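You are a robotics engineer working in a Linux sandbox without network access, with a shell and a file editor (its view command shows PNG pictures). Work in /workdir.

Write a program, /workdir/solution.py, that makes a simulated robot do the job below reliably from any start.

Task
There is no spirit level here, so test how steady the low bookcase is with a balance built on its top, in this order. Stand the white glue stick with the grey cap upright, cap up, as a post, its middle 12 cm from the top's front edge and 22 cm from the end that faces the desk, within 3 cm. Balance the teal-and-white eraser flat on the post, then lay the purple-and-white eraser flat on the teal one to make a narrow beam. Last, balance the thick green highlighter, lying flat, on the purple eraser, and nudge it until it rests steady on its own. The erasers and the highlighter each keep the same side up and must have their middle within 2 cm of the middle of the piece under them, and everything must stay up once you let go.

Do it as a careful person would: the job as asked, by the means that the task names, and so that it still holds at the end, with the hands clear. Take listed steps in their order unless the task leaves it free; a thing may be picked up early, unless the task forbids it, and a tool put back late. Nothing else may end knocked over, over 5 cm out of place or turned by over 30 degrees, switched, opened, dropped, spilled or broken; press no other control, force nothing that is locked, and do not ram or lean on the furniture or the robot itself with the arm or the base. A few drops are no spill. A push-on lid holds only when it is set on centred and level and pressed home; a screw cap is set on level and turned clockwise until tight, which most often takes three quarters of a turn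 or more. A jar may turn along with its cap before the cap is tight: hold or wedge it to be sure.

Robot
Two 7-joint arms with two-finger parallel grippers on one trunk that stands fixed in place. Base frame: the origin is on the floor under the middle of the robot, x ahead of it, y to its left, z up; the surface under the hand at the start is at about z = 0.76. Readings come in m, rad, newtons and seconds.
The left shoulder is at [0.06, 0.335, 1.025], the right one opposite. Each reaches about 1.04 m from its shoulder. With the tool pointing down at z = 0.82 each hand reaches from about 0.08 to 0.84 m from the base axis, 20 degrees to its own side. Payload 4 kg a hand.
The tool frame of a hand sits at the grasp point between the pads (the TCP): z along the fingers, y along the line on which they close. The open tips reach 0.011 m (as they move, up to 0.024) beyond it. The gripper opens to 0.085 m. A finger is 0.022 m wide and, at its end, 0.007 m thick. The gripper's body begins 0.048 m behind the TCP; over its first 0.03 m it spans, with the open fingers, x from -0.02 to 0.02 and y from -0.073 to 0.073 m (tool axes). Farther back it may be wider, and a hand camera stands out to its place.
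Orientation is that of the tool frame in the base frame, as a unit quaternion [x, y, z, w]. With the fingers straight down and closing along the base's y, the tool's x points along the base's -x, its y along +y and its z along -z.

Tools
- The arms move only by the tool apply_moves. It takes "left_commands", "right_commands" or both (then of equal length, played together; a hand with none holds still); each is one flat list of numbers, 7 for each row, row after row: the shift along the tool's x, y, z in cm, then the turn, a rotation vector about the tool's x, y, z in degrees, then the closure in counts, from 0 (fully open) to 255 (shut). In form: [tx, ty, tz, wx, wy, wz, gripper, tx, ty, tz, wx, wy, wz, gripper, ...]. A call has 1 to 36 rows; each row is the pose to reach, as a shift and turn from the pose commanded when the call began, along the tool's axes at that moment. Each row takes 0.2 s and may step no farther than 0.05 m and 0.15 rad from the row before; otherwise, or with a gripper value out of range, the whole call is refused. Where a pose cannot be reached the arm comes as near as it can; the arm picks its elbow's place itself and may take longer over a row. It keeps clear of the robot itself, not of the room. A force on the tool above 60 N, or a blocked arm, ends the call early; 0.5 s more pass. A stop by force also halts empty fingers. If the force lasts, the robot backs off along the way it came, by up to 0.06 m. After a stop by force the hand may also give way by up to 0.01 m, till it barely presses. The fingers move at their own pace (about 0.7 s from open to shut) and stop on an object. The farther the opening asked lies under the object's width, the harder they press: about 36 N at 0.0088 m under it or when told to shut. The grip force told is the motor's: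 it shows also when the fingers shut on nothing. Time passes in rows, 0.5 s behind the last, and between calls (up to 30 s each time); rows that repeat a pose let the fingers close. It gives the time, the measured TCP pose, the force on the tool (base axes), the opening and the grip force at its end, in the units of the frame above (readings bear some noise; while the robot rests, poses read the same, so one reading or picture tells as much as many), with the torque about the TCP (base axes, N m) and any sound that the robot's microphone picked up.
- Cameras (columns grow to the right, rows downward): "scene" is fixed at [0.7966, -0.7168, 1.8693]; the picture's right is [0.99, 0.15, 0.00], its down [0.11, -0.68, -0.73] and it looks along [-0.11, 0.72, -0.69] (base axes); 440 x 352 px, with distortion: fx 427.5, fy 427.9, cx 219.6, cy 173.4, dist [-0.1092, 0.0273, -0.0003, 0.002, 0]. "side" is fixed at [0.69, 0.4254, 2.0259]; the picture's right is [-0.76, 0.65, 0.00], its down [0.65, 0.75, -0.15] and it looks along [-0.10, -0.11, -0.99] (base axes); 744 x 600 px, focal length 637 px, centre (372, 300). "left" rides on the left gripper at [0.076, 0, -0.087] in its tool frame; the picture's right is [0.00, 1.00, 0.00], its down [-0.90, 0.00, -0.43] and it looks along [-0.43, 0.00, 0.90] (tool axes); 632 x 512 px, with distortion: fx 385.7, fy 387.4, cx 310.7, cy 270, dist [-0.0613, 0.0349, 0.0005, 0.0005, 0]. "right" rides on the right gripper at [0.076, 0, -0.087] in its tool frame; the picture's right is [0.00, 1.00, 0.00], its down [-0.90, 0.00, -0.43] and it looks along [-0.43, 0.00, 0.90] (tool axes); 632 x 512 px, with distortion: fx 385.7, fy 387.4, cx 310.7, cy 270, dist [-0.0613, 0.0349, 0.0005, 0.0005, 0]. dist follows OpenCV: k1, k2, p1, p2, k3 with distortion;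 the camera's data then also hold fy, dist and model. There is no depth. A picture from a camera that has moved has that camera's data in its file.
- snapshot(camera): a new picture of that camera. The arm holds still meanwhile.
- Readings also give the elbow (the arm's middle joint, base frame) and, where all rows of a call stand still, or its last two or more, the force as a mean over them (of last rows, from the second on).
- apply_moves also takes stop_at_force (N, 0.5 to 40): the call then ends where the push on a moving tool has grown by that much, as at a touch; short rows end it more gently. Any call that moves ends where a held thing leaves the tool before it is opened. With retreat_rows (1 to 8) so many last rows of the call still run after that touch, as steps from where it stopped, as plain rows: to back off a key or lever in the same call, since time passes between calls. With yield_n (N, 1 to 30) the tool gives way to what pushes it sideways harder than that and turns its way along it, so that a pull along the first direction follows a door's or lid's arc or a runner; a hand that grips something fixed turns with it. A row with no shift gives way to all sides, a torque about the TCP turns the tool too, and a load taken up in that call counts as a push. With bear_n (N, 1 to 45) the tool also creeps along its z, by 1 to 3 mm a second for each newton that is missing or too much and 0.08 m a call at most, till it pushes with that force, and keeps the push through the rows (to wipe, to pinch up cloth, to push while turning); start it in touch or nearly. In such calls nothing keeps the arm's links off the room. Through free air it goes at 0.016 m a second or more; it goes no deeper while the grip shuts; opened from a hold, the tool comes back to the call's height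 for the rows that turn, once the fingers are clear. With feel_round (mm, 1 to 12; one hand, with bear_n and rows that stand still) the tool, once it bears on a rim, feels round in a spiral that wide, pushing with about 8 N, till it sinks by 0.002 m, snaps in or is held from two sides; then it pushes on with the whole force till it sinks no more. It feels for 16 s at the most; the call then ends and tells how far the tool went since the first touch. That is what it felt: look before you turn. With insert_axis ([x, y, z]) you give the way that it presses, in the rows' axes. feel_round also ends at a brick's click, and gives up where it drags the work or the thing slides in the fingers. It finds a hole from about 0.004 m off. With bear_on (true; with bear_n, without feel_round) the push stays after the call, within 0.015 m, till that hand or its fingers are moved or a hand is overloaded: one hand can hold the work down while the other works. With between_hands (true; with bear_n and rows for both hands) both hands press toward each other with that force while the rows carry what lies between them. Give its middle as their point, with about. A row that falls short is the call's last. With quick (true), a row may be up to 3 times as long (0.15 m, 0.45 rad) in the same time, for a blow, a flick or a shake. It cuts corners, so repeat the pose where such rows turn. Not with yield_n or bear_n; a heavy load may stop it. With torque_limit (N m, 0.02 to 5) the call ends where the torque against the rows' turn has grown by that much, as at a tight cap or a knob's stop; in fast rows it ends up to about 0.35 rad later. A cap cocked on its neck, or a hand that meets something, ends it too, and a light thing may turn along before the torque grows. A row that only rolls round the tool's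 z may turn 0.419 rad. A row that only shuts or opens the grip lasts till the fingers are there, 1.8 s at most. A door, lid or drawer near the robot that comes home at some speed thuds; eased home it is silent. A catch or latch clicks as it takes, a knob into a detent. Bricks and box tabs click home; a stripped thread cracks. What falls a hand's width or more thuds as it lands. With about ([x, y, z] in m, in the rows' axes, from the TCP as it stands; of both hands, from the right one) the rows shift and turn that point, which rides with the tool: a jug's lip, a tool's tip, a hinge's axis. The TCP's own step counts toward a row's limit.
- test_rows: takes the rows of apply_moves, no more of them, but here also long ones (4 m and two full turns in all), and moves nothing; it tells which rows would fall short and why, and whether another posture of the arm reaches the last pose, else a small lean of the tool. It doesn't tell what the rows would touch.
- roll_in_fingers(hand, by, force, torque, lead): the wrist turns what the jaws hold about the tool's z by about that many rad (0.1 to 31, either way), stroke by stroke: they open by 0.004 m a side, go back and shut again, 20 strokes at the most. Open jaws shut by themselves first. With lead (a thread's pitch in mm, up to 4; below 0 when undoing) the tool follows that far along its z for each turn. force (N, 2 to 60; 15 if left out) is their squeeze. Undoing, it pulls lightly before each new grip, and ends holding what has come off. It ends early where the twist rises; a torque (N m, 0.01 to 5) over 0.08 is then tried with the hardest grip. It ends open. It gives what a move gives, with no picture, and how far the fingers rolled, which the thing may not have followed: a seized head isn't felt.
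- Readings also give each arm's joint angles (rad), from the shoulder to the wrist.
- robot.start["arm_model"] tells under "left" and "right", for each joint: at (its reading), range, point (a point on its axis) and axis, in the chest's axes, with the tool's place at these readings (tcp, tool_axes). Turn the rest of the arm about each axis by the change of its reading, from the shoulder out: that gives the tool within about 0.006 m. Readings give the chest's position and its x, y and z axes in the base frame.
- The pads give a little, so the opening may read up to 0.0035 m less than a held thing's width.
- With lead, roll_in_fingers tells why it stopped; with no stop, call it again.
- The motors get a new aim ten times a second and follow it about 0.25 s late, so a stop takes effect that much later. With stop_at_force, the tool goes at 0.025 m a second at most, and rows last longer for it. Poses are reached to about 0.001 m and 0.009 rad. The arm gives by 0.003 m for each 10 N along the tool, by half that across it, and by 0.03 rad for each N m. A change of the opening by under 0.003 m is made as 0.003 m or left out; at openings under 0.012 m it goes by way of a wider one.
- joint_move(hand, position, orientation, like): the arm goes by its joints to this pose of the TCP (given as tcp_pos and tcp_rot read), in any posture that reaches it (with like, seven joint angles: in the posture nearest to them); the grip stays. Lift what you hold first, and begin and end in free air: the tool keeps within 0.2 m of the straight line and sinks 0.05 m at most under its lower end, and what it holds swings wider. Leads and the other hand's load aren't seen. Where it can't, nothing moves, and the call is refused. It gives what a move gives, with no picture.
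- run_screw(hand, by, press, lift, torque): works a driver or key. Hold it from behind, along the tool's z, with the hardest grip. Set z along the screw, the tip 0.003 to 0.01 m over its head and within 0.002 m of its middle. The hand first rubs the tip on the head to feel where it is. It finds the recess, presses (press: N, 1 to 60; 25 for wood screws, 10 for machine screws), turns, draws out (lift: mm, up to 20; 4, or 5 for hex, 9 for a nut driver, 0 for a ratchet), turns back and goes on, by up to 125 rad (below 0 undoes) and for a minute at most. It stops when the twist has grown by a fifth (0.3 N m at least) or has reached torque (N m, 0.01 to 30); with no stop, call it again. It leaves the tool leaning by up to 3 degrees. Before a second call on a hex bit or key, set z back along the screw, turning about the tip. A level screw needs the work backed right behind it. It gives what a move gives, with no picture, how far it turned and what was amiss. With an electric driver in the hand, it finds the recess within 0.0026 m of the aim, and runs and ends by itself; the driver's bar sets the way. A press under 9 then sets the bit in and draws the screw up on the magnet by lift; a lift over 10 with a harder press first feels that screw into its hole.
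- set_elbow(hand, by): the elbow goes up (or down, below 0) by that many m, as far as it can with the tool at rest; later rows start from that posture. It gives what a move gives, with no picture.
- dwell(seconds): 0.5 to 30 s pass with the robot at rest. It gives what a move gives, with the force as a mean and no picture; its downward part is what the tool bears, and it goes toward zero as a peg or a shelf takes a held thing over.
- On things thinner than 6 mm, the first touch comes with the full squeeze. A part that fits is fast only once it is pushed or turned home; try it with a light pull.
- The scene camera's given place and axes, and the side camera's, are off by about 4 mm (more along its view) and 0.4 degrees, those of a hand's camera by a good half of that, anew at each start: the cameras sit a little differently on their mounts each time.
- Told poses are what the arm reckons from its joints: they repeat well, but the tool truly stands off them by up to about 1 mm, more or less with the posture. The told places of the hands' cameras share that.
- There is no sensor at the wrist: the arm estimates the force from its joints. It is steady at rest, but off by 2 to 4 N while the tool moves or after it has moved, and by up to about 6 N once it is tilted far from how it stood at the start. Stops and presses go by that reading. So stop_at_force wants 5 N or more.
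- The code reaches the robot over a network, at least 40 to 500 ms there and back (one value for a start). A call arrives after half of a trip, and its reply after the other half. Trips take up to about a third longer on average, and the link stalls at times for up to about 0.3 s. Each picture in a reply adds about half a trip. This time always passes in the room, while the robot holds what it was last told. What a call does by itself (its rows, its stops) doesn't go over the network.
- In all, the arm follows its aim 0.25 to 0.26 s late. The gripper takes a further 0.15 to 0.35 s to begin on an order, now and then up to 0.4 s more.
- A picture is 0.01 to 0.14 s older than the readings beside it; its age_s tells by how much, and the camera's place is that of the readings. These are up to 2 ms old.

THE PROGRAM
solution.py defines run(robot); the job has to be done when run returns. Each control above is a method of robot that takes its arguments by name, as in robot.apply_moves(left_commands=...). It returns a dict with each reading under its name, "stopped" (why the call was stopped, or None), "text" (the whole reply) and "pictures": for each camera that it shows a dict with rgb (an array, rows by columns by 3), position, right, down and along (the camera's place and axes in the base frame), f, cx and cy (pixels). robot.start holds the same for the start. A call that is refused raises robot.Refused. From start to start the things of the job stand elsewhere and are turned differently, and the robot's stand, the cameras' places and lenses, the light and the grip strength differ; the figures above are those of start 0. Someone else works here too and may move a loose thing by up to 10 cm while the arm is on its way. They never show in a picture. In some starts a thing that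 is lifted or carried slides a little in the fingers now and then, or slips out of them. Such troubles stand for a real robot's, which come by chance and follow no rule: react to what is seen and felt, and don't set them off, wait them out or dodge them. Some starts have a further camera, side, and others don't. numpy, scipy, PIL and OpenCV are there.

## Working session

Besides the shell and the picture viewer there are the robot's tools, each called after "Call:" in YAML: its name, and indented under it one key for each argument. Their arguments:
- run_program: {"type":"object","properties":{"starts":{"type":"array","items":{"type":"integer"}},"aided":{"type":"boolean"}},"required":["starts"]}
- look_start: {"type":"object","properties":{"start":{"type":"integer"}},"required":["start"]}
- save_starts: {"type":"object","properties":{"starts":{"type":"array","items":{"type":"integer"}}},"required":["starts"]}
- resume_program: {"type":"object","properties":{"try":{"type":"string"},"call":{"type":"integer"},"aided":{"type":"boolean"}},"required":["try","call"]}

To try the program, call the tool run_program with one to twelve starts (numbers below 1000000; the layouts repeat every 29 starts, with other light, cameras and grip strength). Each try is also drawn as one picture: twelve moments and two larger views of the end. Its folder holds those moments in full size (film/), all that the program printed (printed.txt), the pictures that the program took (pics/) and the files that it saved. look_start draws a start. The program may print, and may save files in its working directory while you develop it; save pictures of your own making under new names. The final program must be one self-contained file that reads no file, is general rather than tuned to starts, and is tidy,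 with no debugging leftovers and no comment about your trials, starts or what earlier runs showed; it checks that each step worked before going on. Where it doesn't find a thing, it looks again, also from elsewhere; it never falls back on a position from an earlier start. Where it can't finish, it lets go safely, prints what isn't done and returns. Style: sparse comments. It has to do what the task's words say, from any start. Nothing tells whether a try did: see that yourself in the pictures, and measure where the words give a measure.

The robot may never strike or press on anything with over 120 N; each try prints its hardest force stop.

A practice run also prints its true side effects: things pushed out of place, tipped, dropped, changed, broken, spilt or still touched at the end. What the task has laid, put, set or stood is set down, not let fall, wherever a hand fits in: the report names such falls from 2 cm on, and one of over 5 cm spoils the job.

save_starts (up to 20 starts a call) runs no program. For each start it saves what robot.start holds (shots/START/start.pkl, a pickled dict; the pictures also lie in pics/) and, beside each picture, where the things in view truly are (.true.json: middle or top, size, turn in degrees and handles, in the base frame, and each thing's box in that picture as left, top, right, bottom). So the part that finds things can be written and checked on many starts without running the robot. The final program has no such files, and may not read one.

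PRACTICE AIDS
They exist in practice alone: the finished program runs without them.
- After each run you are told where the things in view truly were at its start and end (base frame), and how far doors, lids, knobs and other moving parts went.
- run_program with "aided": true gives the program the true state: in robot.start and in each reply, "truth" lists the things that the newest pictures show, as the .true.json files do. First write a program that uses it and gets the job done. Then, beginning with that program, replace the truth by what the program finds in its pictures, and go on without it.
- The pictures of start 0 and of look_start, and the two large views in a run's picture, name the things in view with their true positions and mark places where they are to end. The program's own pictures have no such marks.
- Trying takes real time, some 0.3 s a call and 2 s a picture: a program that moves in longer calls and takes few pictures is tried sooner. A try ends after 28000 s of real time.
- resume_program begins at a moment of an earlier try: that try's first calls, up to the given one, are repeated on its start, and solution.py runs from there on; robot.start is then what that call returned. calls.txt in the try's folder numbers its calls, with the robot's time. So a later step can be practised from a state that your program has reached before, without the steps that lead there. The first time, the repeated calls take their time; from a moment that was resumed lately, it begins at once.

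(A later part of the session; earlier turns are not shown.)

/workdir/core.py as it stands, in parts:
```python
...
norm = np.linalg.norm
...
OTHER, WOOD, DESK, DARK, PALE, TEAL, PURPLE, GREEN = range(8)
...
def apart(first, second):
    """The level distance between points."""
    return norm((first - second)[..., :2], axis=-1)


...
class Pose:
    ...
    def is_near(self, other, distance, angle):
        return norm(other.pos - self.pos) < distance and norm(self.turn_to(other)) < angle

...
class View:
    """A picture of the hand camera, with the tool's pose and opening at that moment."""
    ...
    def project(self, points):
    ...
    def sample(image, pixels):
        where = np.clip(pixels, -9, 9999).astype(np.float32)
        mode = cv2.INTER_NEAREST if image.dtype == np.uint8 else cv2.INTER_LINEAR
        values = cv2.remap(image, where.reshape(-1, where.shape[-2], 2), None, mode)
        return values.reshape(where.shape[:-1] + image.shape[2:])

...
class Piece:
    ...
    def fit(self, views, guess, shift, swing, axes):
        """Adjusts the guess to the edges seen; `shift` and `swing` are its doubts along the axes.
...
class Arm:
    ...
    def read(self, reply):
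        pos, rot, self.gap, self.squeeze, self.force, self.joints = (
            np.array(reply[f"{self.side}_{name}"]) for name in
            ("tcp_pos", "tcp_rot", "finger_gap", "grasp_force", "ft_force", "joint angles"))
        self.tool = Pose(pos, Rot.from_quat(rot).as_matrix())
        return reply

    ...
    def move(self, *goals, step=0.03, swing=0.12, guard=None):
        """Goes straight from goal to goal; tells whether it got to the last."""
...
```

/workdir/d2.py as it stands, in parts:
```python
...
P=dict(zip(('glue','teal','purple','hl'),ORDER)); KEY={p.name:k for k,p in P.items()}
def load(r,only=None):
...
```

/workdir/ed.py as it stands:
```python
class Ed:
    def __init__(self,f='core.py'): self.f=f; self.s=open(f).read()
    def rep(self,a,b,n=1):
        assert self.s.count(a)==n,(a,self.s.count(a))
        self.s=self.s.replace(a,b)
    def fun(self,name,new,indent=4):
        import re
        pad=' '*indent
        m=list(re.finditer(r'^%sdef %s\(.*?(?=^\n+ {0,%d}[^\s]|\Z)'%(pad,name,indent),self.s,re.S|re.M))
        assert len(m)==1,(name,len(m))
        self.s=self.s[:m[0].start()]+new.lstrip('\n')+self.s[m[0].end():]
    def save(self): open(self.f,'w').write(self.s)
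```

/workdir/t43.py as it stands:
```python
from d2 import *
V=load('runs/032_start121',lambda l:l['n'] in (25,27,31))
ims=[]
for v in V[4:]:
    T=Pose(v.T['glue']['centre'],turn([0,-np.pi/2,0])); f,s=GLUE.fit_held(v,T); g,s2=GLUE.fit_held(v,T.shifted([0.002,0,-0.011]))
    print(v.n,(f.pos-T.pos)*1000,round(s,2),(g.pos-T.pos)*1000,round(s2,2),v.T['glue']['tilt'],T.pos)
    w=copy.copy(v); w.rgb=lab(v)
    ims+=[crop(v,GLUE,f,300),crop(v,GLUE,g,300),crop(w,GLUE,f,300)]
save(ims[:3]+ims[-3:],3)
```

View /workdir/v/a.png

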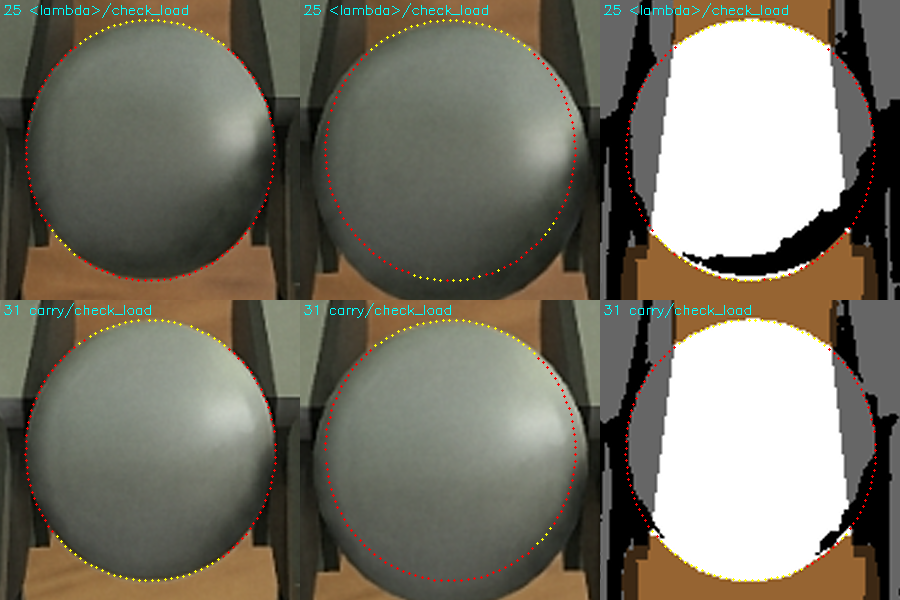

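```bash
cd /workdir && cp core.py old/core_v2c.py && python - <<'EOF'
from ed import Ed
e=Ed()
e.fun('fit_held','''
    def fit_held(self, view, guess):
        """Like fit, for a piece between the jaws, where its pale parts may lie in deep shade."""
        view = copy.copy(view)
        view.label = np.where(view.label == DARK, np.uint8(PALE), view.label)
        return self.fit([view], guess, (0.002, 0.001, 0.002), (0.005, 0.05, 0.02), view.tool.rot)
''')
e.save()
EOF
python t43.py; cat > t44.py <<'EOF'
from d2 import *
import importlib.util
spec=importlib.util.spec_from_file_location('oldc','old/core_v2c.py'); O=importlib.util.module_from_spec(spec); spec.loader.exec_module(O)
OP=dict(zip(P,O.ORDER)); res={}
for run in sorted(glob.glob('runs/017_*'))+sorted(glob.glob('runs/016_*'))[:4]+sorted(glob.glob('runs/032_*'))+sorted(glob.glob('runs/023_*')):
    V=load(run,lambda l:'check_load' in l['tag'])
    for v in V[4:]:
        k=v.load
        if k not in v.seen: continue
        pose=v.tool*Pose(*v.held); T=np.array(v.T[k]['centre'])
        if norm(pose.pos-T)>0.004: continue
        a=P[k].fit_held(v,pose); b=OP[k].fit_held(v,pose)
        res.setdefault(k,[]).append([b[1],a[1],1000*norm(b[0].pos-T),1000*norm(a[0].pos-T)])
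for k,r in res.items():
    q=np.round(np.percentile(r,(0,5,50,95,100),axis=0).T,2); print(k,len(r),'support old',q[0],'new',q[1],'err old',q[2],'new',q[3])
EOF
timeout 560 python t44.py
```

```text
25 [ 0.07  0.04 -1.04] 1.02 [  1.3    0.16 -10.82] 0.42 1 [0.83 0.37 0.95]
27 [-0.22 -0.   -1.11] 1.03 [  1.01   0.03 -10.82] 0.42 1 [0.83 0.37 0.98]
31 [ 1.   -0.09 -0.64] 1.0 [  1.2    0.14 -10.49] 0.47 2 [0.8  0.2  0.98]
glue 156 support old [0.61 0.78 0.97 1.01 1.07] new [0.7  0.81 0.98 1.01 1.05] err old [0.2  0.39 1.3  2.24 3.14] new [0.2  0.39 1.3  2.2  3.14]
teal 223 support old [0.19 0.56 0.97 1.   1.03] new [0.19 0.56 0.97 1.   1.03] err old [0.2  0.41 1.12 2.33 4.12] new [0.2  0.41 1.12 2.33 4.12]
purple 209 support old [0.66 0.73 0.98 1.03 1.08] new [0.66 0.73 0.98 1.03 1.08] err old [0.18 0.38 1.04 1.96 2.6 ] new [0.18 0.38 1.04 1.96 2.6 ]
hl 121 support old [0.88 0.91 0.98 1.02 1.04] new [0.88 0.91 0.98 1.02 1.04] err old [0.26 0.62 1.4  2.41 3.3 ] new [0.26 0.62 1.4  2.41 3.3 ]
```

```bash
cd /workdir && python - <<'EOF'
from ed import Ed
e=Ed()
e.rep("""        self.robot, self.arm = robot, Arm(robot, "left")
""","""        self.robot, self.arm, self.idle = robot, Arm(robot, "left"), Arm(robot, "right")
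""")
e.rep("""        idle = Arm(self.robot, "right")
        idle.move(Pose([0.30, -0.22, 1.22], idle.aim.rot))
""","""        self.idle.move(Pose([0.30, -0.22, 1.22], self.idle.aim.rot))
""")
e.save()
EOF
cp core.py solution.py && cp core.py old/core_v2d.py && python -c "import solution" && awk 'length>120' solution.py; python -m pyflakes solution.py 2>&1 | head; diff old/core_v2b.py solution.py; grep -n "#" solution.py; grep -nE "open\(|pickle|truth|import " solution.py; md5sum solution.py
```

```text
python3.13: No module named pyflakes
577c577,579
<         """Like fit, for a piece between the jaws."""
---
>         """Like fit, for a piece between the jaws, where its pale parts may lie in deep shade."""
>         view = copy.copy(view)
>         view.label = np.where(view.label == DARK, np.uint8(PALE), view.label)
759a762,771
> def slides(piece, pose, tool):
>     """Where a held piece may have got to: lower and swung about the pads, or, if on end, dragged between them."""
>     hinge, pads = tool.rot[:, 1], tool([0, 0, 0.01])
>     for drop in np.arange(-0.004, 0.5 * np.ptp(pose(piece.skin)[:, 2]), 0.004):
>         lower = pose.shifted(-drop * UP)
>         yield from (lower.turned(swing * hinge, pads) for swing in rad(np.arange(-30, 31, 6)))
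>         if on_end(pose.rot):
>             yield from (lower.shifted(drag * np.cross(hinge, UP)) for drag in np.linspace(-0.016, 0.016, 9))
> 
> 
1181c1193
<             if stalled or len(heights) > 2 and forces[-1] - min(forces) > 6:
---
>             if stalled or len(heights) > 2 and forces[-1] > min(min(forces) + 6, 14):
1191c1203
<         self.robot, self.arm = robot, Arm(robot, "left")
---
>         self.robot, self.arm, self.idle = robot, Arm(robot, "left"), Arm(robot, "right")
1203,1204c1215
<         idle = Arm(self.robot, "right")
<         idle.move(Pose([0.30, -0.22, 1.22], idle.aim.rot))
---
>         self.idle.move(Pose([0.30, -0.22, 1.22], self.idle.aim.rot))
1364c1375
<         before, pads = view.tool * load.seen, view.tool([0, 0, 0.01])
---
>         before = view.tool * load.seen
1367,1369c1378
<             drops = np.arange(-0.004, 0.5 * np.ptp(before(piece.skin)[:, 2]), 0.004)
<             fits += [piece.fit_held(view, before.shifted(-drop * UP).turned(swing * view.tool.rot[:, 1], pads))
<                      for drop in drops for swing in rad(np.arange(-30, 31, 6))]
---
>             fits += [piece.fit_held(view, pose) for pose in slides(piece, before, view.tool)]
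1436a1446,1448
>             if not on_top:
>                 # A post under load gives way sideways as the grip eases.
>                 self.arm.move(self.arm.aim.shifted(0.001 * UP))
1438c1450
<             drift = np.zeros(3) if on_top else self.watch(piece, pose)
---
>             drift = self.watch(piece, pose) if piece.is_round and not on_top else np.zeros(3)
1447,1451c1459
<         """How far a round piece creeps towards one of the parted fingers."""
<         if not piece.is_round:
<             return np.zeros(3)
<         self.arm.wait(2.5)
<         now, support = piece.fit_resting([self.look()], pose)
---
>         """How far a round piece keeps following one of the parted fingers when they give it more room."""
1453c1461,1469
<         return sideways * ((now.pos - pose.pos) @ sideways) * (support > 0.25)
---
>         for room in (0, 0.005):
>             self.arm.jaws(self.arm.opening + room, 4)
>             self.arm.wait(2)
>             now, support = piece.fit_resting([self.look()], pose)
>             drift = sideways * ((now.pos - pose.pos) @ sideways) * (support > 0.25)
>             if norm(drift) < 0.0015:
>                 break
>             pose = pose.shifted(drift)
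>         return drift
1562c1578
<     if builder.attempt(builder.survey):
---
>     if any(builder.attempt(builder.survey) for _ in range(3)):
18:ROLL_TRAVEL = 0.9  # diameters of finger travel for each radian that a round piece rolls under the pads
27:# Geometry
178:# Pictures
339:# The bookcase
448:            # The fan's head overhangs its foot.
468:# The pieces
528:            # Rims get more points than the long sides, which say nothing of a shift along the piece.
707:# Planning
791:    # The pieces' places
906:    # Keeping clear
984:    # Choosing grasps and places
1006:            # A beam at 45 degrees to the arm lets the hand come along it and, from the highlighter's side, across it.
1123:# Motion
1207:    # Looking
1261:    # Taking
1389:    # Carrying and setting down
1447:                # A post under load gives way sideways as the grip eases.
1490:    # The job
2:import copy
3:import heapq
4:import itertools
6:import cv2
7:import numpy as np
8:from scipy import ndimage, optimize
9:from scipy.spatial.transform import Rotation as Rot
1e631065473bc17bd9abcb28ac6edac4  solution.py
```

Call:
run_program:
  starts: [124,125,126,127,128,129,130,131,132,133,134,135]

```text
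start 124: the program ran to its end; ended at 280 s after 209 calls; force stops 0; side effects: none; picture: runs/033_start124/film.png
truly, at the start (base frame, m): glue stick middle [0.923, 0.307, 0.948], turned -139.0 degrees; low bookcase top top [0.838, 0.37, 0.9], turned -90.0 degrees; eraser middle [0.73, 0.38, 0.906], turned -90.0 degrees; eraser middle [0.74, 0.03, 0.906], turned 0.0 degrees; highlighter middle [0.78, 0.1, 0.908], turned 0.0 degrees; mug middle [0.53, -0.2, 0.807], turned -50.0 degrees
truly, at the end (base frame, m): glue stick middle [0.797, 0.201, 0.948], turned 178.0 degrees; low bookcase top top [0.838, 0.37, 0.9], turned -90.0 degrees; eraser middle [0.796, 0.2, 1.003], turned 125.0 degrees; eraser middle [0.796, 0.201, 1.014], turned -55.0 degrees; highlighter middle [0.796, 0.202, 1.028], turned 35.0 degrees; desk fan vanes middle [0.803, 0.58, 1.165], turned to 0.0 degrees (shut 0.0, open 180.0)
truly, parts that move: desk fan vanes turns from 0 (shut) to 180 (open) degrees: 0 at the start, 0 to 0 on the way, 0 at the end; desk fan speed dial turns from 0 (shut) to 120 (open) degrees: 0 at the start, 0 to 0 on the way, 0 at the end; desk lamp switch slides from 0 (shut) to 2 (open) mm: -0 at the start, -0 to -0 on the way, -0 at the end
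Setback: the teal eraser is not where it was.
The glue stick stands 12.0 cm from the front edge and 22.0 cm from the desk end.
The teal eraser lies 0 mm off the middle of the piece below.
The purple eraser lies 0 mm off the middle of the piece below.
The highlighter lies 1 mm off the middle of the piece below.

start 125: the program ran to its end; ended at 337 s after 282 calls; force stops 0; side effects: none; picture: runs/033_start125/film.png
truly, at the start (base frame, m): glue stick middle [0.94, 0.296, 0.948], turned -81.0 degrees; low bookcase top top [0.838, 0.37, 0.9], turned -90.0 degrees; eraser middle [0.73, 0.38, 0.906], turned -90.0 degrees; eraser middle [0.74, 0.03, 0.906], turned 0.0 degrees; highlighter middle [0.78, 0.1, 0.908], turned 0.0 degrees; mug middle [0.53, -0.2, 0.807], turned -50.0 degrees
truly, at the end (base frame, m): glue stick middle [0.798, 0.201, 0.948], turned -78.0 degrees; low bookcase top top [0.838, 0.37, 0.9], turned -90.0 degrees; eraser middle [0.798, 0.201, 1.003], turned -55.0 degrees; eraser middle [0.798, 0.201, 1.014], turned -55.0 degrees; highlighter middle [0.797, 0.202, 1.028], turned 34.0 degrees; desk fan vanes middle [0.803, 0.58, 1.165], turned to 0.0 degrees (shut 0.0, open 180.0)
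truly, parts that move: desk fan vanes turns from 0 (shut) to 180 (open) degrees: 0 at the start, 0 to 0 on the way, 0 at the end; desk fan speed dial turns from 0 (shut) to 120 (open) degrees: 0 at the start, 0 to 0 on the way, 0 at the end; desk lamp switch slides from 0 (shut) to 2 (open) mm: -0 at the start, -0 to -0 on the way, -0 at the end
Setback: the purple eraser slipped out of the fingers.
The glue stick stands 12.1 cm from the front edge and 22.0 cm from the desk end.
The teal eraser lies 0 mm off the middle of the piece below.
The purple eraser lies 1 mm off the middle of the piece below.
The highlighter lies 2 mm off the middle of the piece below.

start 126: the program ran to its end; ended at 350 s after 243 calls; force stops 0; side effects: none; picture: runs/033_start126/film.png
truly, at the start (base frame, m): glue stick middle [0.874, 0.364, 0.948], turned 3.0 degrees; low bookcase top top [0.838, 0.37, 0.9], turned -90.0 degrees; eraser middle [0.73, 0.38, 0.906], turned -90.0 degrees; eraser middle [0.74, 0.03, 0.906], turned 0.0 degrees; highlighter middle [0.78, 0.1, 0.908], turned 0.0 degrees; mug middle [0.53, -0.2, 0.807], turned -50.0 degrees
truly, at the end (base frame, m): glue stick middle [0.798, 0.201, 0.948], turned 1.0 degrees; low bookcase top top [0.838, 0.37, 0.9], turned -90.0 degrees; eraser middle [0.799, 0.202, 1.003], turned -55.0 degrees; eraser middle [0.799, 0.2, 1.014], turned -56.0 degrees; highlighter middle [0.799, 0.201, 1.028], turned 34.0 degrees; desk fan vanes middle [0.803, 0.58, 1.165], turned to 0.0 degrees (shut 0.0, open 180.0)
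truly, parts that move: desk fan vanes turns from 0 (shut) to 180 (open) degrees: 0 at the start, 0 to 0 on the way, 0 at the end; desk fan speed dial turns from 0 (shut) to 120 (open) degrees: 0 at the start, 0 to 0 on the way, 0 at the end; desk lamp switch slides from 0 (shut) to 2 (open) mm: -0 at the start, -0 to -0 on the way, -0 at the end
Setback: the teal eraser slipped out of the fingers.
Setback: the purple eraser slipped out of the fingers.
The glue stick stands 12.0 cm from the front edge and 22.1 cm from the desk end.
The teal eraser lies 1 mm off the middle of the piece below.
The purple eraser lies 2 mm off the middle of the piece below.
The highlighter lies 1 mm off the middle of the piece below.

start 127: the program ran to its end; ended at 244 s after 200 calls; force stops 0; side effects: none; picture: runs/033_start127/film.png
truly, at the start (base frame, m): glue stick middle [0.741, 0.153, 0.948], turned 99.0 degrees; low bookcase top top [0.838, 0.37, 0.9], turned -90.0 degrees; eraser middle [0.73, 0.38, 0.906], turned -90.0 degrees; eraser middle [0.74, 0.03, 0.906], turned 0.0 degrees; highlighter middle [0.78, 0.1, 0.908], turned 0.0 degrees; mug middle [0.53, -0.2, 0.807], turned -50.0 degrees
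truly, at the end (base frame, m): glue stick middle [0.797, 0.2, 0.948], turned 113.0 degrees; low bookcase top top [0.838, 0.37, 0.9], turned -90.0 degrees; eraser middle [0.798, 0.2, 1.003], turned -55.0 degrees; eraser middle [0.798, 0.2, 1.014], turned -55.0 degrees; highlighter middle [0.797, 0.201, 1.028], turned 34.0 degrees; desk fan vanes middle [0.803, 0.58, 1.165], turned to 0.0 degrees (shut 0.0, open 180.0)
truly, parts that move: desk fan vanes turns from 0 (shut) to 180 (open) degrees: 0 at the start, 0 to 0 on the way, 0 at the end; desk fan speed dial turns from 0 (shut) to 120 (open) degrees: 0 at the start, 0 to 0 on the way, 0 at the end; desk lamp switch slides from 0 (shut) to 2 (open) mm: -0 at the start, -0 to -0 on the way, -0 at the end
The glue stick stands 12.1 cm from the front edge and 22.0 cm from the desk end.
The teal eraser lies 1 mm off the middle of the piece below.
The purple eraser lies 0 mm off the middle of the piece below.
The highlighter lies 1 mm off the middle of the piece below.

start 128: the program ran to its end; ended at 283 s after 231 calls; force stops 0; side effects: none; picture: runs/033_start128/film.png
truly, at the start (base frame, m): glue stick middle [0.771, 0.274, 0.948], turned 103.0 degrees; low bookcase top top [0.838, 0.37, 0.9], turned -90.0 degrees; eraser middle [0.73, 0.38, 0.906], turned -90.0 degrees; eraser middle [0.74, 0.03, 0.906], turned 0.0 degrees; highlighter middle [0.78, 0.1, 0.908], turned 0.0 degrees
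truly, at the end (base frame, m): glue stick middle [0.796, 0.199, 0.948], turned 108.0 degrees; low bookcase top top [0.838, 0.37, 0.9], turned -90.0 degrees; eraser middle [0.795, 0.198, 1.003], turned -56.0 degrees; eraser middle [0.795, 0.199, 1.014], turned -56.0 degrees; highlighter middle [0.795, 0.198, 1.028], turned 34.0 degrees; desk fan vanes middle [0.803, 0.58, 1.165], turned to 0.0 degrees (shut 0.0, open 180.0)
truly, parts that move: desk fan vanes turns from 0 (shut) to 180 (open) degrees: 0 at the start, 0 to 0 on the way, 0 at the end; desk fan speed dial turns from 0 (shut) to 120 (open) degrees: 0 at the start, 0 to 0 on the way, 0 at the end; desk lamp switch slides from 0 (shut) to 2 (open) mm: -0 at the start, -0 to -0 on the way, -0 at the end
Setback: the teal eraser slipped out of the fingers.
Setback: the highlighter slipped out of the fingers.
The glue stick stands 11.9 cm from the front edge and 21.9 cm from the desk end.
The teal eraser lies 0 mm off the middle of the piece below.
The purple eraser lies 0 mm off the middle of the piece below.
The highlighter lies 1 mm off the middle of the piece below.

start 129: the program ran to its end; ended at 234 s after 192 calls; force stops 0; side effects: none; picture: runs/033_start129/film.png
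truly, at the start (base frame, m): glue stick middle [0.908, 0.094, 0.948], turned -81.0 degrees; low bookcase top top [0.838, 0.37, 0.9], turned -90.0 degrees; eraser middle [0.73, 0.38, 0.906], turned -90.0 degrees; eraser middle [0.74, 0.03, 0.906], turned 0.0 degrees; highlighter middle [0.78, 0.1, 0.908], turned 0.0 degrees; mug middle [0.53, -0.2, 0.807], turned -50.0 degrees; code slip middle [0.51, -0.325, 0.761], its own corners [[0.457, -0.355, 0.76], [0.556, -0.365, 0.76], [0.563, -0.296, 0.76], [0.464, -0.285, 0.76]], 100% lying open
truly, at the end (base frame, m): glue stick middle [0.798, 0.199, 0.948], turned -35.0 degrees; low bookcase top top [0.838, 0.37, 0.9], turned -90.0 degrees; eraser middle [0.798, 0.198, 1.003], turned -55.0 degrees; eraser middle [0.798, 0.198, 1.014], turned -55.0 degrees; highlighter middle [0.798, 0.199, 1.028], turned 35.0 degrees; desk fan vanes middle [0.803, 0.58, 1.165], turned to 0.0 degrees (shut 0.0, open 180.0)
truly, parts that move: desk fan vanes turns from 0 (shut) to 180 (open) degrees: 0 at the start, 0 to 0 on the way, 0 at the end; desk fan speed dial turns from 0 (shut) to 120 (open) degrees: 0 at the start, 0 to 0 on the way, 0 at the end; desk lamp switch slides from 0 (shut) to 2 (open) mm: -0 at the start, -0 to -0 on the way, -0 at the end
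The glue stick stands 12.0 cm from the front edge and 22.0 cm from the desk end.
The teal eraser lies 1 mm off the middle of the piece below.
The purple eraser lies 1 mm off the middle of the piece below.
The highlighter lies 1 mm off the middle of the piece below.

start 130: the program ran to its end; ended at 324 s after 222 calls; force stops 0; side effects: none; picture: runs/033_start130/film.png
truly, at the start (base frame, m): glue stick middle [0.909, 0.29, 0.948], turned 8.0 degrees; low bookcase top top [0.838, 0.37, 0.9], turned -90.0 degrees; eraser middle [0.73, 0.38, 0.906], turned -90.0 degrees; eraser middle [0.74, 0.03, 0.906], turned 0.0 degrees; highlighter middle [0.78, 0.1, 0.908], turned 0.0 degrees; mug middle [0.53, -0.2, 0.807], turned -50.0 degrees; code slip middle [0.51, -0.325, 0.761], its own corners [[0.457, -0.355, 0.76], [0.556, -0.365, 0.76], [0.563, -0.296, 0.76], [0.464, -0.285, 0.76]], 100% lying open
truly, at the end (base frame, m): glue stick middle [0.798, 0.201, 0.948], turned -4.0 degrees; low bookcase top top [0.838, 0.37, 0.9], turned -90.0 degrees; eraser middle [0.797, 0.202, 1.003], turned -55.0 degrees; eraser middle [0.798, 0.201, 1.014], turned -56.0 degrees; highlighter middle [0.797, 0.202, 1.028], turned 34.0 degrees; desk fan vanes middle [0.803, 0.58, 1.165], turned to 0.0 degrees (shut 0.0, open 180.0)
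truly, parts that move: desk fan vanes turns from 0 (shut) to 180 (open) degrees: 0 at the start, 0 to 0 on the way, 0 at the end; desk fan speed dial turns from 0 (shut) to 120 (open) degrees: 0 at the start, 0 to 0 on the way, 0 at the end; desk lamp switch slides from 0 (shut) to 2 (open) mm: -0 at the start, -0 to -0 on the way, -0 at the end
Setback: the teal eraser is not where it was.
Setback: the purple eraser slipped out of the fingers.
The glue stick stands 12.0 cm from the front edge and 22.1 cm from the desk end.
The teal eraser lies 1 mm off the middle of the piece below.
The purple eraser lies 1 mm off the middle of the piece below.
The highlighter lies 1 mm off the middle of the piece below.

start 131: the program ran to its end; ended at 241 s after 191 calls; force stops 0; side effects: none; picture: runs/033_start131/film.png
truly, at the start (base frame, m): glue stick middle [0.855, 0.317, 0.948], turned -93.0 degrees; low bookcase top top [0.838, 0.37, 0.9], turned -90.0 degrees; eraser middle [0.73, 0.38, 0.906], turned -90.0 degrees; eraser middle [0.74, 0.03, 0.906], turned 0.0 degrees; highlighter middle [0.78, 0.1, 0.908], turned 0.0 degrees; mug middle [0.53, -0.2, 0.807], turned -50.0 degrees
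truly, at the end (base frame, m): glue stick middle [0.8, 0.2, 0.948], turned -107.0 degrees; low bookcase top top [0.838, 0.37, 0.9], turned -90.0 degrees; eraser middle [0.799, 0.201, 1.003], turned -55.0 degrees; eraser middle [0.8, 0.201, 1.014], turned -55.0 degrees; highlighter middle [0.799, 0.201, 1.028], turned 34.0 degrees; desk fan vanes middle [0.803, 0.58, 1.165], turned to 0.0 degrees (shut 0.0, open 180.0)
truly, parts that move: desk fan vanes turns from 0 (shut) to 180 (open) degrees: 0 at the start, 0 to 0 on the way, 0 at the end; desk fan speed dial turns from 0 (shut) to 120 (open) degrees: 0 at the start, 0 to 0 on the way, 0 at the end; desk lamp switch slides from 0 (shut) to 2 (open) mm: -0 at the start, -0 to -0 on the way, -0 at the end
The glue stick stands 12.1 cm from the front edge and 22.0 cm from the desk end.
The teal eraser lies 0 mm off the middle of the piece below.
The purple eraser lies 0 mm off the middle of the piece below.
The highlighter lies 1 mm off the middle of the piece below.

start 132: the program ran to its end; ended at 266 s after 194 calls; force stops 0; side effects: none; picture: runs/033_start132/film.png
truly, at the start (base frame, m): glue stick middle [0.93, 0.258, 0.948], turned -83.0 degrees; low bookcase top top [0.838, 0.37, 0.9], turned -90.0 degrees; eraser middle [0.73, 0.38, 0.906], turned -90.0 degrees; eraser middle [0.74, 0.03, 0.906], turned 0.0 degrees; highlighter middle [0.78, 0.1, 0.908], turned 0.0 degrees; mug middle [0.53, -0.2, 0.807], turned -50.0 degrees; code slip middle [0.51, -0.325, 0.761], its own corners [[0.457, -0.355, 0.76], [0.556, -0.365, 0.76], [0.563, -0.296, 0.76], [0.464, -0.285, 0.76]], 100% lying open
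truly, at the end (base frame, m): glue stick middle [0.798, 0.201, 0.948], turned -47.0 degrees; low bookcase top top [0.838, 0.37, 0.9], turned -90.0 degrees; eraser middle [0.797, 0.201, 1.003], turned -55.0 degrees; eraser middle [0.798, 0.201, 1.014], turned -56.0 degrees; highlighter middle [0.799, 0.201, 1.028], turned 34.0 degrees; desk fan vanes middle [0.803, 0.58, 1.165], turned to 0.0 degrees (shut 0.0, open 180.0)
truly, parts that move: desk fan vanes turns from 0 (shut) to 180 (open) degrees: 0 at the start, 0 to 0 on the way, 0 at the end; desk fan speed dial turns from 0 (shut) to 120 (open) degrees: 0 at the start, 0 to 0 on the way, 0 at the end; desk lamp switch slides from 0 (shut) to 2 (open) mm: -0 at the start, -0 to -0 on the way, -0 at the end
The glue stick stands 11.9 cm from the front edge and 22.0 cm from the desk end.
The teal eraser lies 0 mm off the middle of the piece below.
The purple eraser lies 0 mm off the middle of the piece below.
The highlighter lies 1 mm off the middle of the piece below.

start 133: the program ran to its end; ended at 226 s after 191 calls; force stops 0; side effects: none; picture: runs/033_start133/film.png
truly, at the start (base frame, m): glue stick middle [0.771, 0.353, 0.948], turned -38.0 degrees; low bookcase top top [0.838, 0.37, 0.9], turned -90.0 degrees; eraser middle [0.73, 0.38, 0.906], turned -90.0 degrees; eraser middle [0.74, 0.03, 0.906], turned 0.0 degrees; highlighter middle [0.78, 0.1, 0.908], turned 0.0 degrees; mug middle [0.53, -0.2, 0.807], turned -50.0 degrees
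truly, at the end (base frame, m): glue stick middle [0.799, 0.2, 0.948], turned -40.0 degrees; low bookcase top top [0.838, 0.37, 0.9], turned -90.0 degrees; eraser middle [0.799, 0.199, 1.003], turned -56.0 degrees; eraser middle [0.799, 0.199, 1.014], turned -56.0 degrees; highlighter middle [0.799, 0.2, 1.028], turned 34.0 degrees; desk fan vanes middle [0.803, 0.58, 1.165], turned to 0.0 degrees (shut 0.0, open 180.0)
truly, parts that move: desk fan vanes turns from 0 (shut) to 180 (open) degrees: 0 at the start, 0 to 0 on the way, 0 at the end; desk fan speed dial turns from 0 (shut) to 120 (open) degrees: 0 at the start, 0 to 0 on the way, 0 at the end; desk lamp switch slides from 0 (shut) to 2 (open) mm: -0 at the start, -0 to -0 on the way, -0 at the end
The glue stick stands 12.0 cm from the front edge and 21.9 cm from the desk end.
The teal eraser lies 1 mm off the middle of the piece below.
The purple eraser lies 1 mm off the middle of the piece below.
The highlighter lies 2 mm off the middle of the piece below.

start 134: the program ran to its end; ended at 250 s after 202 calls; force stops 0; side effects: none; picture: runs/033_start134/film.png
truly, at the start (base frame, m): glue stick middle [0.944, 0.171, 0.948], turned 55.0 degrees; low bookcase top top [0.838, 0.37, 0.9], turned -90.0 degrees; eraser middle [0.73, 0.38, 0.906], turned -90.0 degrees; eraser middle [0.74, 0.03, 0.906], turned 0.0 degrees; highlighter middle [0.78, 0.1, 0.908], turned 0.0 degrees; mug middle [0.53, -0.2, 0.807], turned -50.0 degrees
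truly, at the end (base frame, m): glue stick middle [0.797, 0.199, 0.948], turned 81.0 degrees; low bookcase top top [0.838, 0.37, 0.9], turned -90.0 degrees; eraser middle [0.797, 0.199, 1.003], turned -55.0 degrees; eraser middle [0.797, 0.199, 1.014], turned -55.0 degrees; highlighter middle [0.797, 0.2, 1.028], turned 35.0 degrees; desk fan vanes middle [0.803, 0.58, 1.165], turned to 0.0 degrees (shut 0.0, open 180.0)
truly, parts that move: desk fan vanes turns from 0 (shut) to 180 (open) degrees: 0 at the start, 0 to 0 on the way, 0 at the end; desk fan speed dial turns from 0 (shut) to 120 (open) degrees: 0 at the start, 0 to 0 on the way, 0 at the end; desk lamp switch slides from 0 (shut) to 2 (open) mm: -0 at the start, -0 to -0 on the way, -0 at the end
The glue stick stands 12.0 cm from the front edge and 22.0 cm from the desk end.
The teal eraser lies 0 mm off the middle of the piece below.
The purple eraser lies 0 mm off the middle of the piece below.
The highlighter lies 1 mm off the middle of the piece below.

start 135: the program ran to its end; ended at 237 s after 192 calls; force stops 0; side effects: none; picture: runs/033_start135/film.png
truly, at the start (base frame, m): glue stick middle [0.699, 0.148, 0.948], turned -162.0 degrees; low bookcase top top [0.838, 0.37, 0.9], turned -90.0 degrees; eraser middle [0.73, 0.38, 0.906], turned -90.0 degrees; eraser middle [0.74, 0.03, 0.906], turned 0.0 degrees; highlighter middle [0.78, 0.1, 0.908], turned 0.0 degrees; mug middle [0.53, -0.2, 0.807], turned -50.0 degrees
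truly, at the end (base frame, m): glue stick middle [0.796, 0.202, 0.948], turned -145.0 degrees; low bookcase top top [0.838, 0.37, 0.9], turned -90.0 degrees; eraser middle [0.795, 0.202, 1.003], turned -56.0 degrees; eraser middle [0.795, 0.201, 1.014], turned -56.0 degrees; highlighter middle [0.795, 0.202, 1.028], turned 34.0 degrees; desk fan vanes middle [0.803, 0.58, 1.165], turned to 0.0 degrees (shut 0.0, open 180.0)
truly, parts that move: desk fan vanes turns from 0 (shut) to 180 (open) degrees: 0 at the start, 0 to 0 on the way, 0 at the end; desk fan speed dial turns from 0 (shut) to 120 (open) degrees: 0 at the start, 0 to 0 on the way, 0 at the end; desk lamp switch slides from 0 (shut) to 2 (open) mm: -0 at the start, -0 to -0 on the way, -0 at the end
The glue stick stands 12.0 cm from the front edge and 22.1 cm from the desk end.
The teal eraser lies 0 mm off the middle of the piece below.
The purple eraser lies 1 mm off the middle of the piece below.
The highlighter lies 1 mm off the middle of the piece below.
```

```bash
cd /workdir && cat > t45.py <<'EOF'
import json,sys,re
from d2 import *
def views(r):
    for f in sorted(glob.glob(r+'/pics/*_left.png'))[1:]:
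        j=json.load(open(f[:-3]+'json')); j['rgb']=cv2.imread(f)[...,::-1]; yield View(j,None,0)
def zoom(v,c,half,S=200):
    p=v.project(np.array(c)); z=S/(2*half*v.focal[0]/norm(v.camera.pos-c))
    return cv2.warpAffine(v.rgb.astype(np.uint8),np.array([[z,0,S/2-z*p[0]],[0,z,S/2-z*p[1]]]),(S,S),flags=cv2.INTER_CUBIC)
ims=[]
for r in sys.argv[1:]:
    V=list(views(r)); last=V[-1]; near=V[-2]
    same=lambda a:[v for v in V if v.told.is_near(a.told,0.006,0.03)]
    stage={}
    for v in same(near):
        px=v.project(np.array([[0.798+0.02*k*0.574,0.2-0.02*k*0.819,1.012] for k in (-1,1)])); c=v.sample(v.rgb,px[None])[0]
        for q in c:
            if q[0]<0.55*q[1]: stage['teal']=v
            if q[2]>1.25*q[1] and q[0]>0.8*q[1] and 'purple' not in stage: stage['purple']=v
    row=[zoom(stage.get(k,near),np.array([0.798,0.2,1.012]),0.04) for k in ('teal','purple')]+[zoom(near,np.array([0.798,0.2,1.03]),0.062),zoom(last,np.array([0.798,0.2,0.975]),0.075)]
    cv2.putText(row[0],r[-3:],(3,16),0,0.55,(255,255,0),2); ims+=row
save(ims,8)
EOF
python t45.py runs/033_start1*
```

```text
(no output)
```

View /workdir/v/a.png

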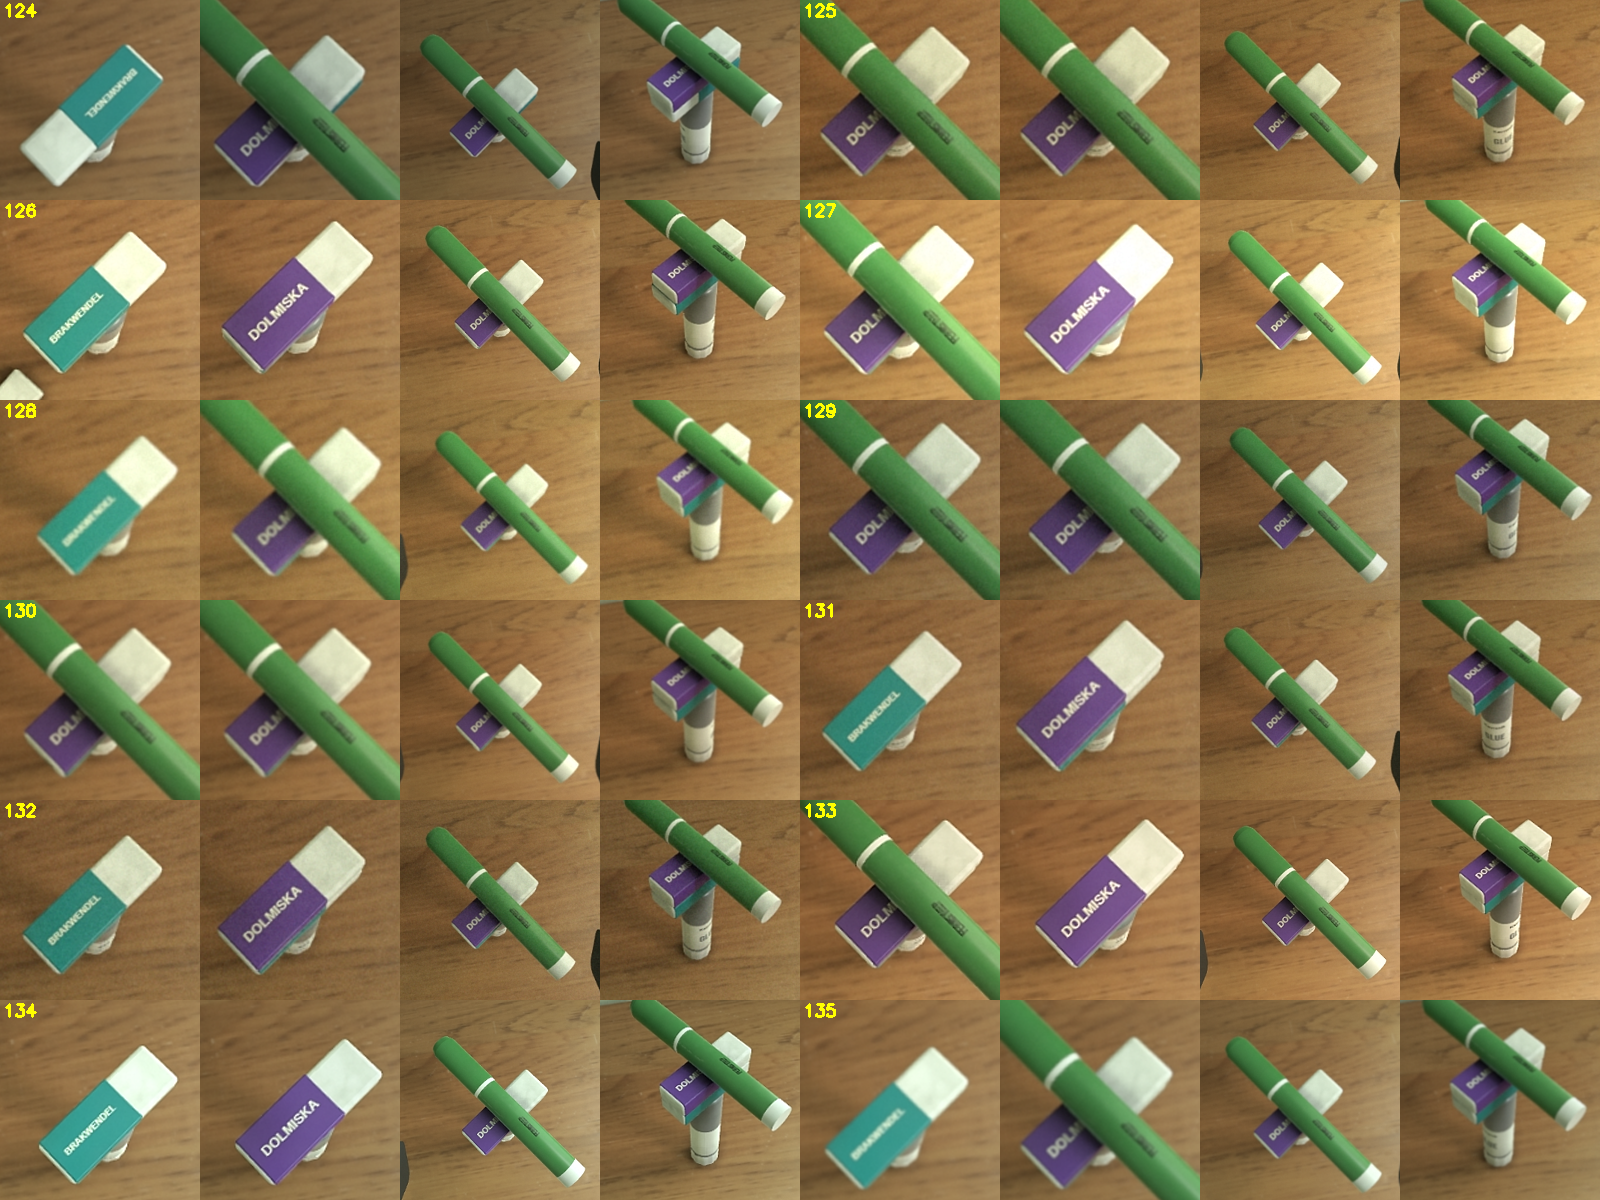

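```bash
cd /workdir && cat > t46.py <<'EOF'
import json
from d2 import *
exec(open('t45.py').read().split('ims=[]')[0].split('from d2 import *')[1])
ims=[]
for s in (125,127,129,130,133):
    V=list(views(f'runs/033_start{s}')); c=np.array([0.798,0.2,1.006]); pick=None
    for v in V:
        if apart(v.camera.pos,V[-2].camera.pos)<0.03 and v.camera.pos[2]>1.18:
            q=v.sample(v.rgb,v.project(c+np.array([[-0.012*0.574*-1-0.004,-0.012*0.819-0.003,0],[-0.012*0.574-0.004,0.012*0.819-0.003,0]]))[None])[0]
            if ((q[:,0]<0.7*q[:,1])&(q[:,2]>0.8*q[:,1])).any(): pick=v
    im=zoom(pick,c,0.04,256) if pick else np.zeros((256,256,3),np.uint8); cv2.putText(im,str(s),(3,16),0,0.55,(255,255,0),2); ims.append(im)
for s in (124,130):
    V=list(views(f'runs/033_start{s}')); c=np.array([0.74,0.38,0.906]); row=[]
    for n,v in enumerate(V):
        p=v.project(np.array([0.73,0.38,0.906]))
        if 20<p[0]<612 and 20<p[1]<490 and v.camera.pos[2]>1.15:
            im=cv2.resize(v.rgb.astype(np.uint8),(256,207),interpolation=cv2.INTER_AREA); cv2.circle(im,(int(p[0]*256/632),int(p[1]*256/632)),9,(255,0,0),1)
            im=np.vstack([im,np.zeros((49,256,3),np.uint8)]); cv2.putText(im,f'{s} look {n} cam {v.camera.pos.round(2)}',(3,230),0,0.38,(255,255,0),1); row.append(im)
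    ims+=(row[2:12]+[np.zeros((256,256,3),np.uint8)]*10)[:10]
save(ims,5)
EOF
python t46.py
```

```text
(no output)
```

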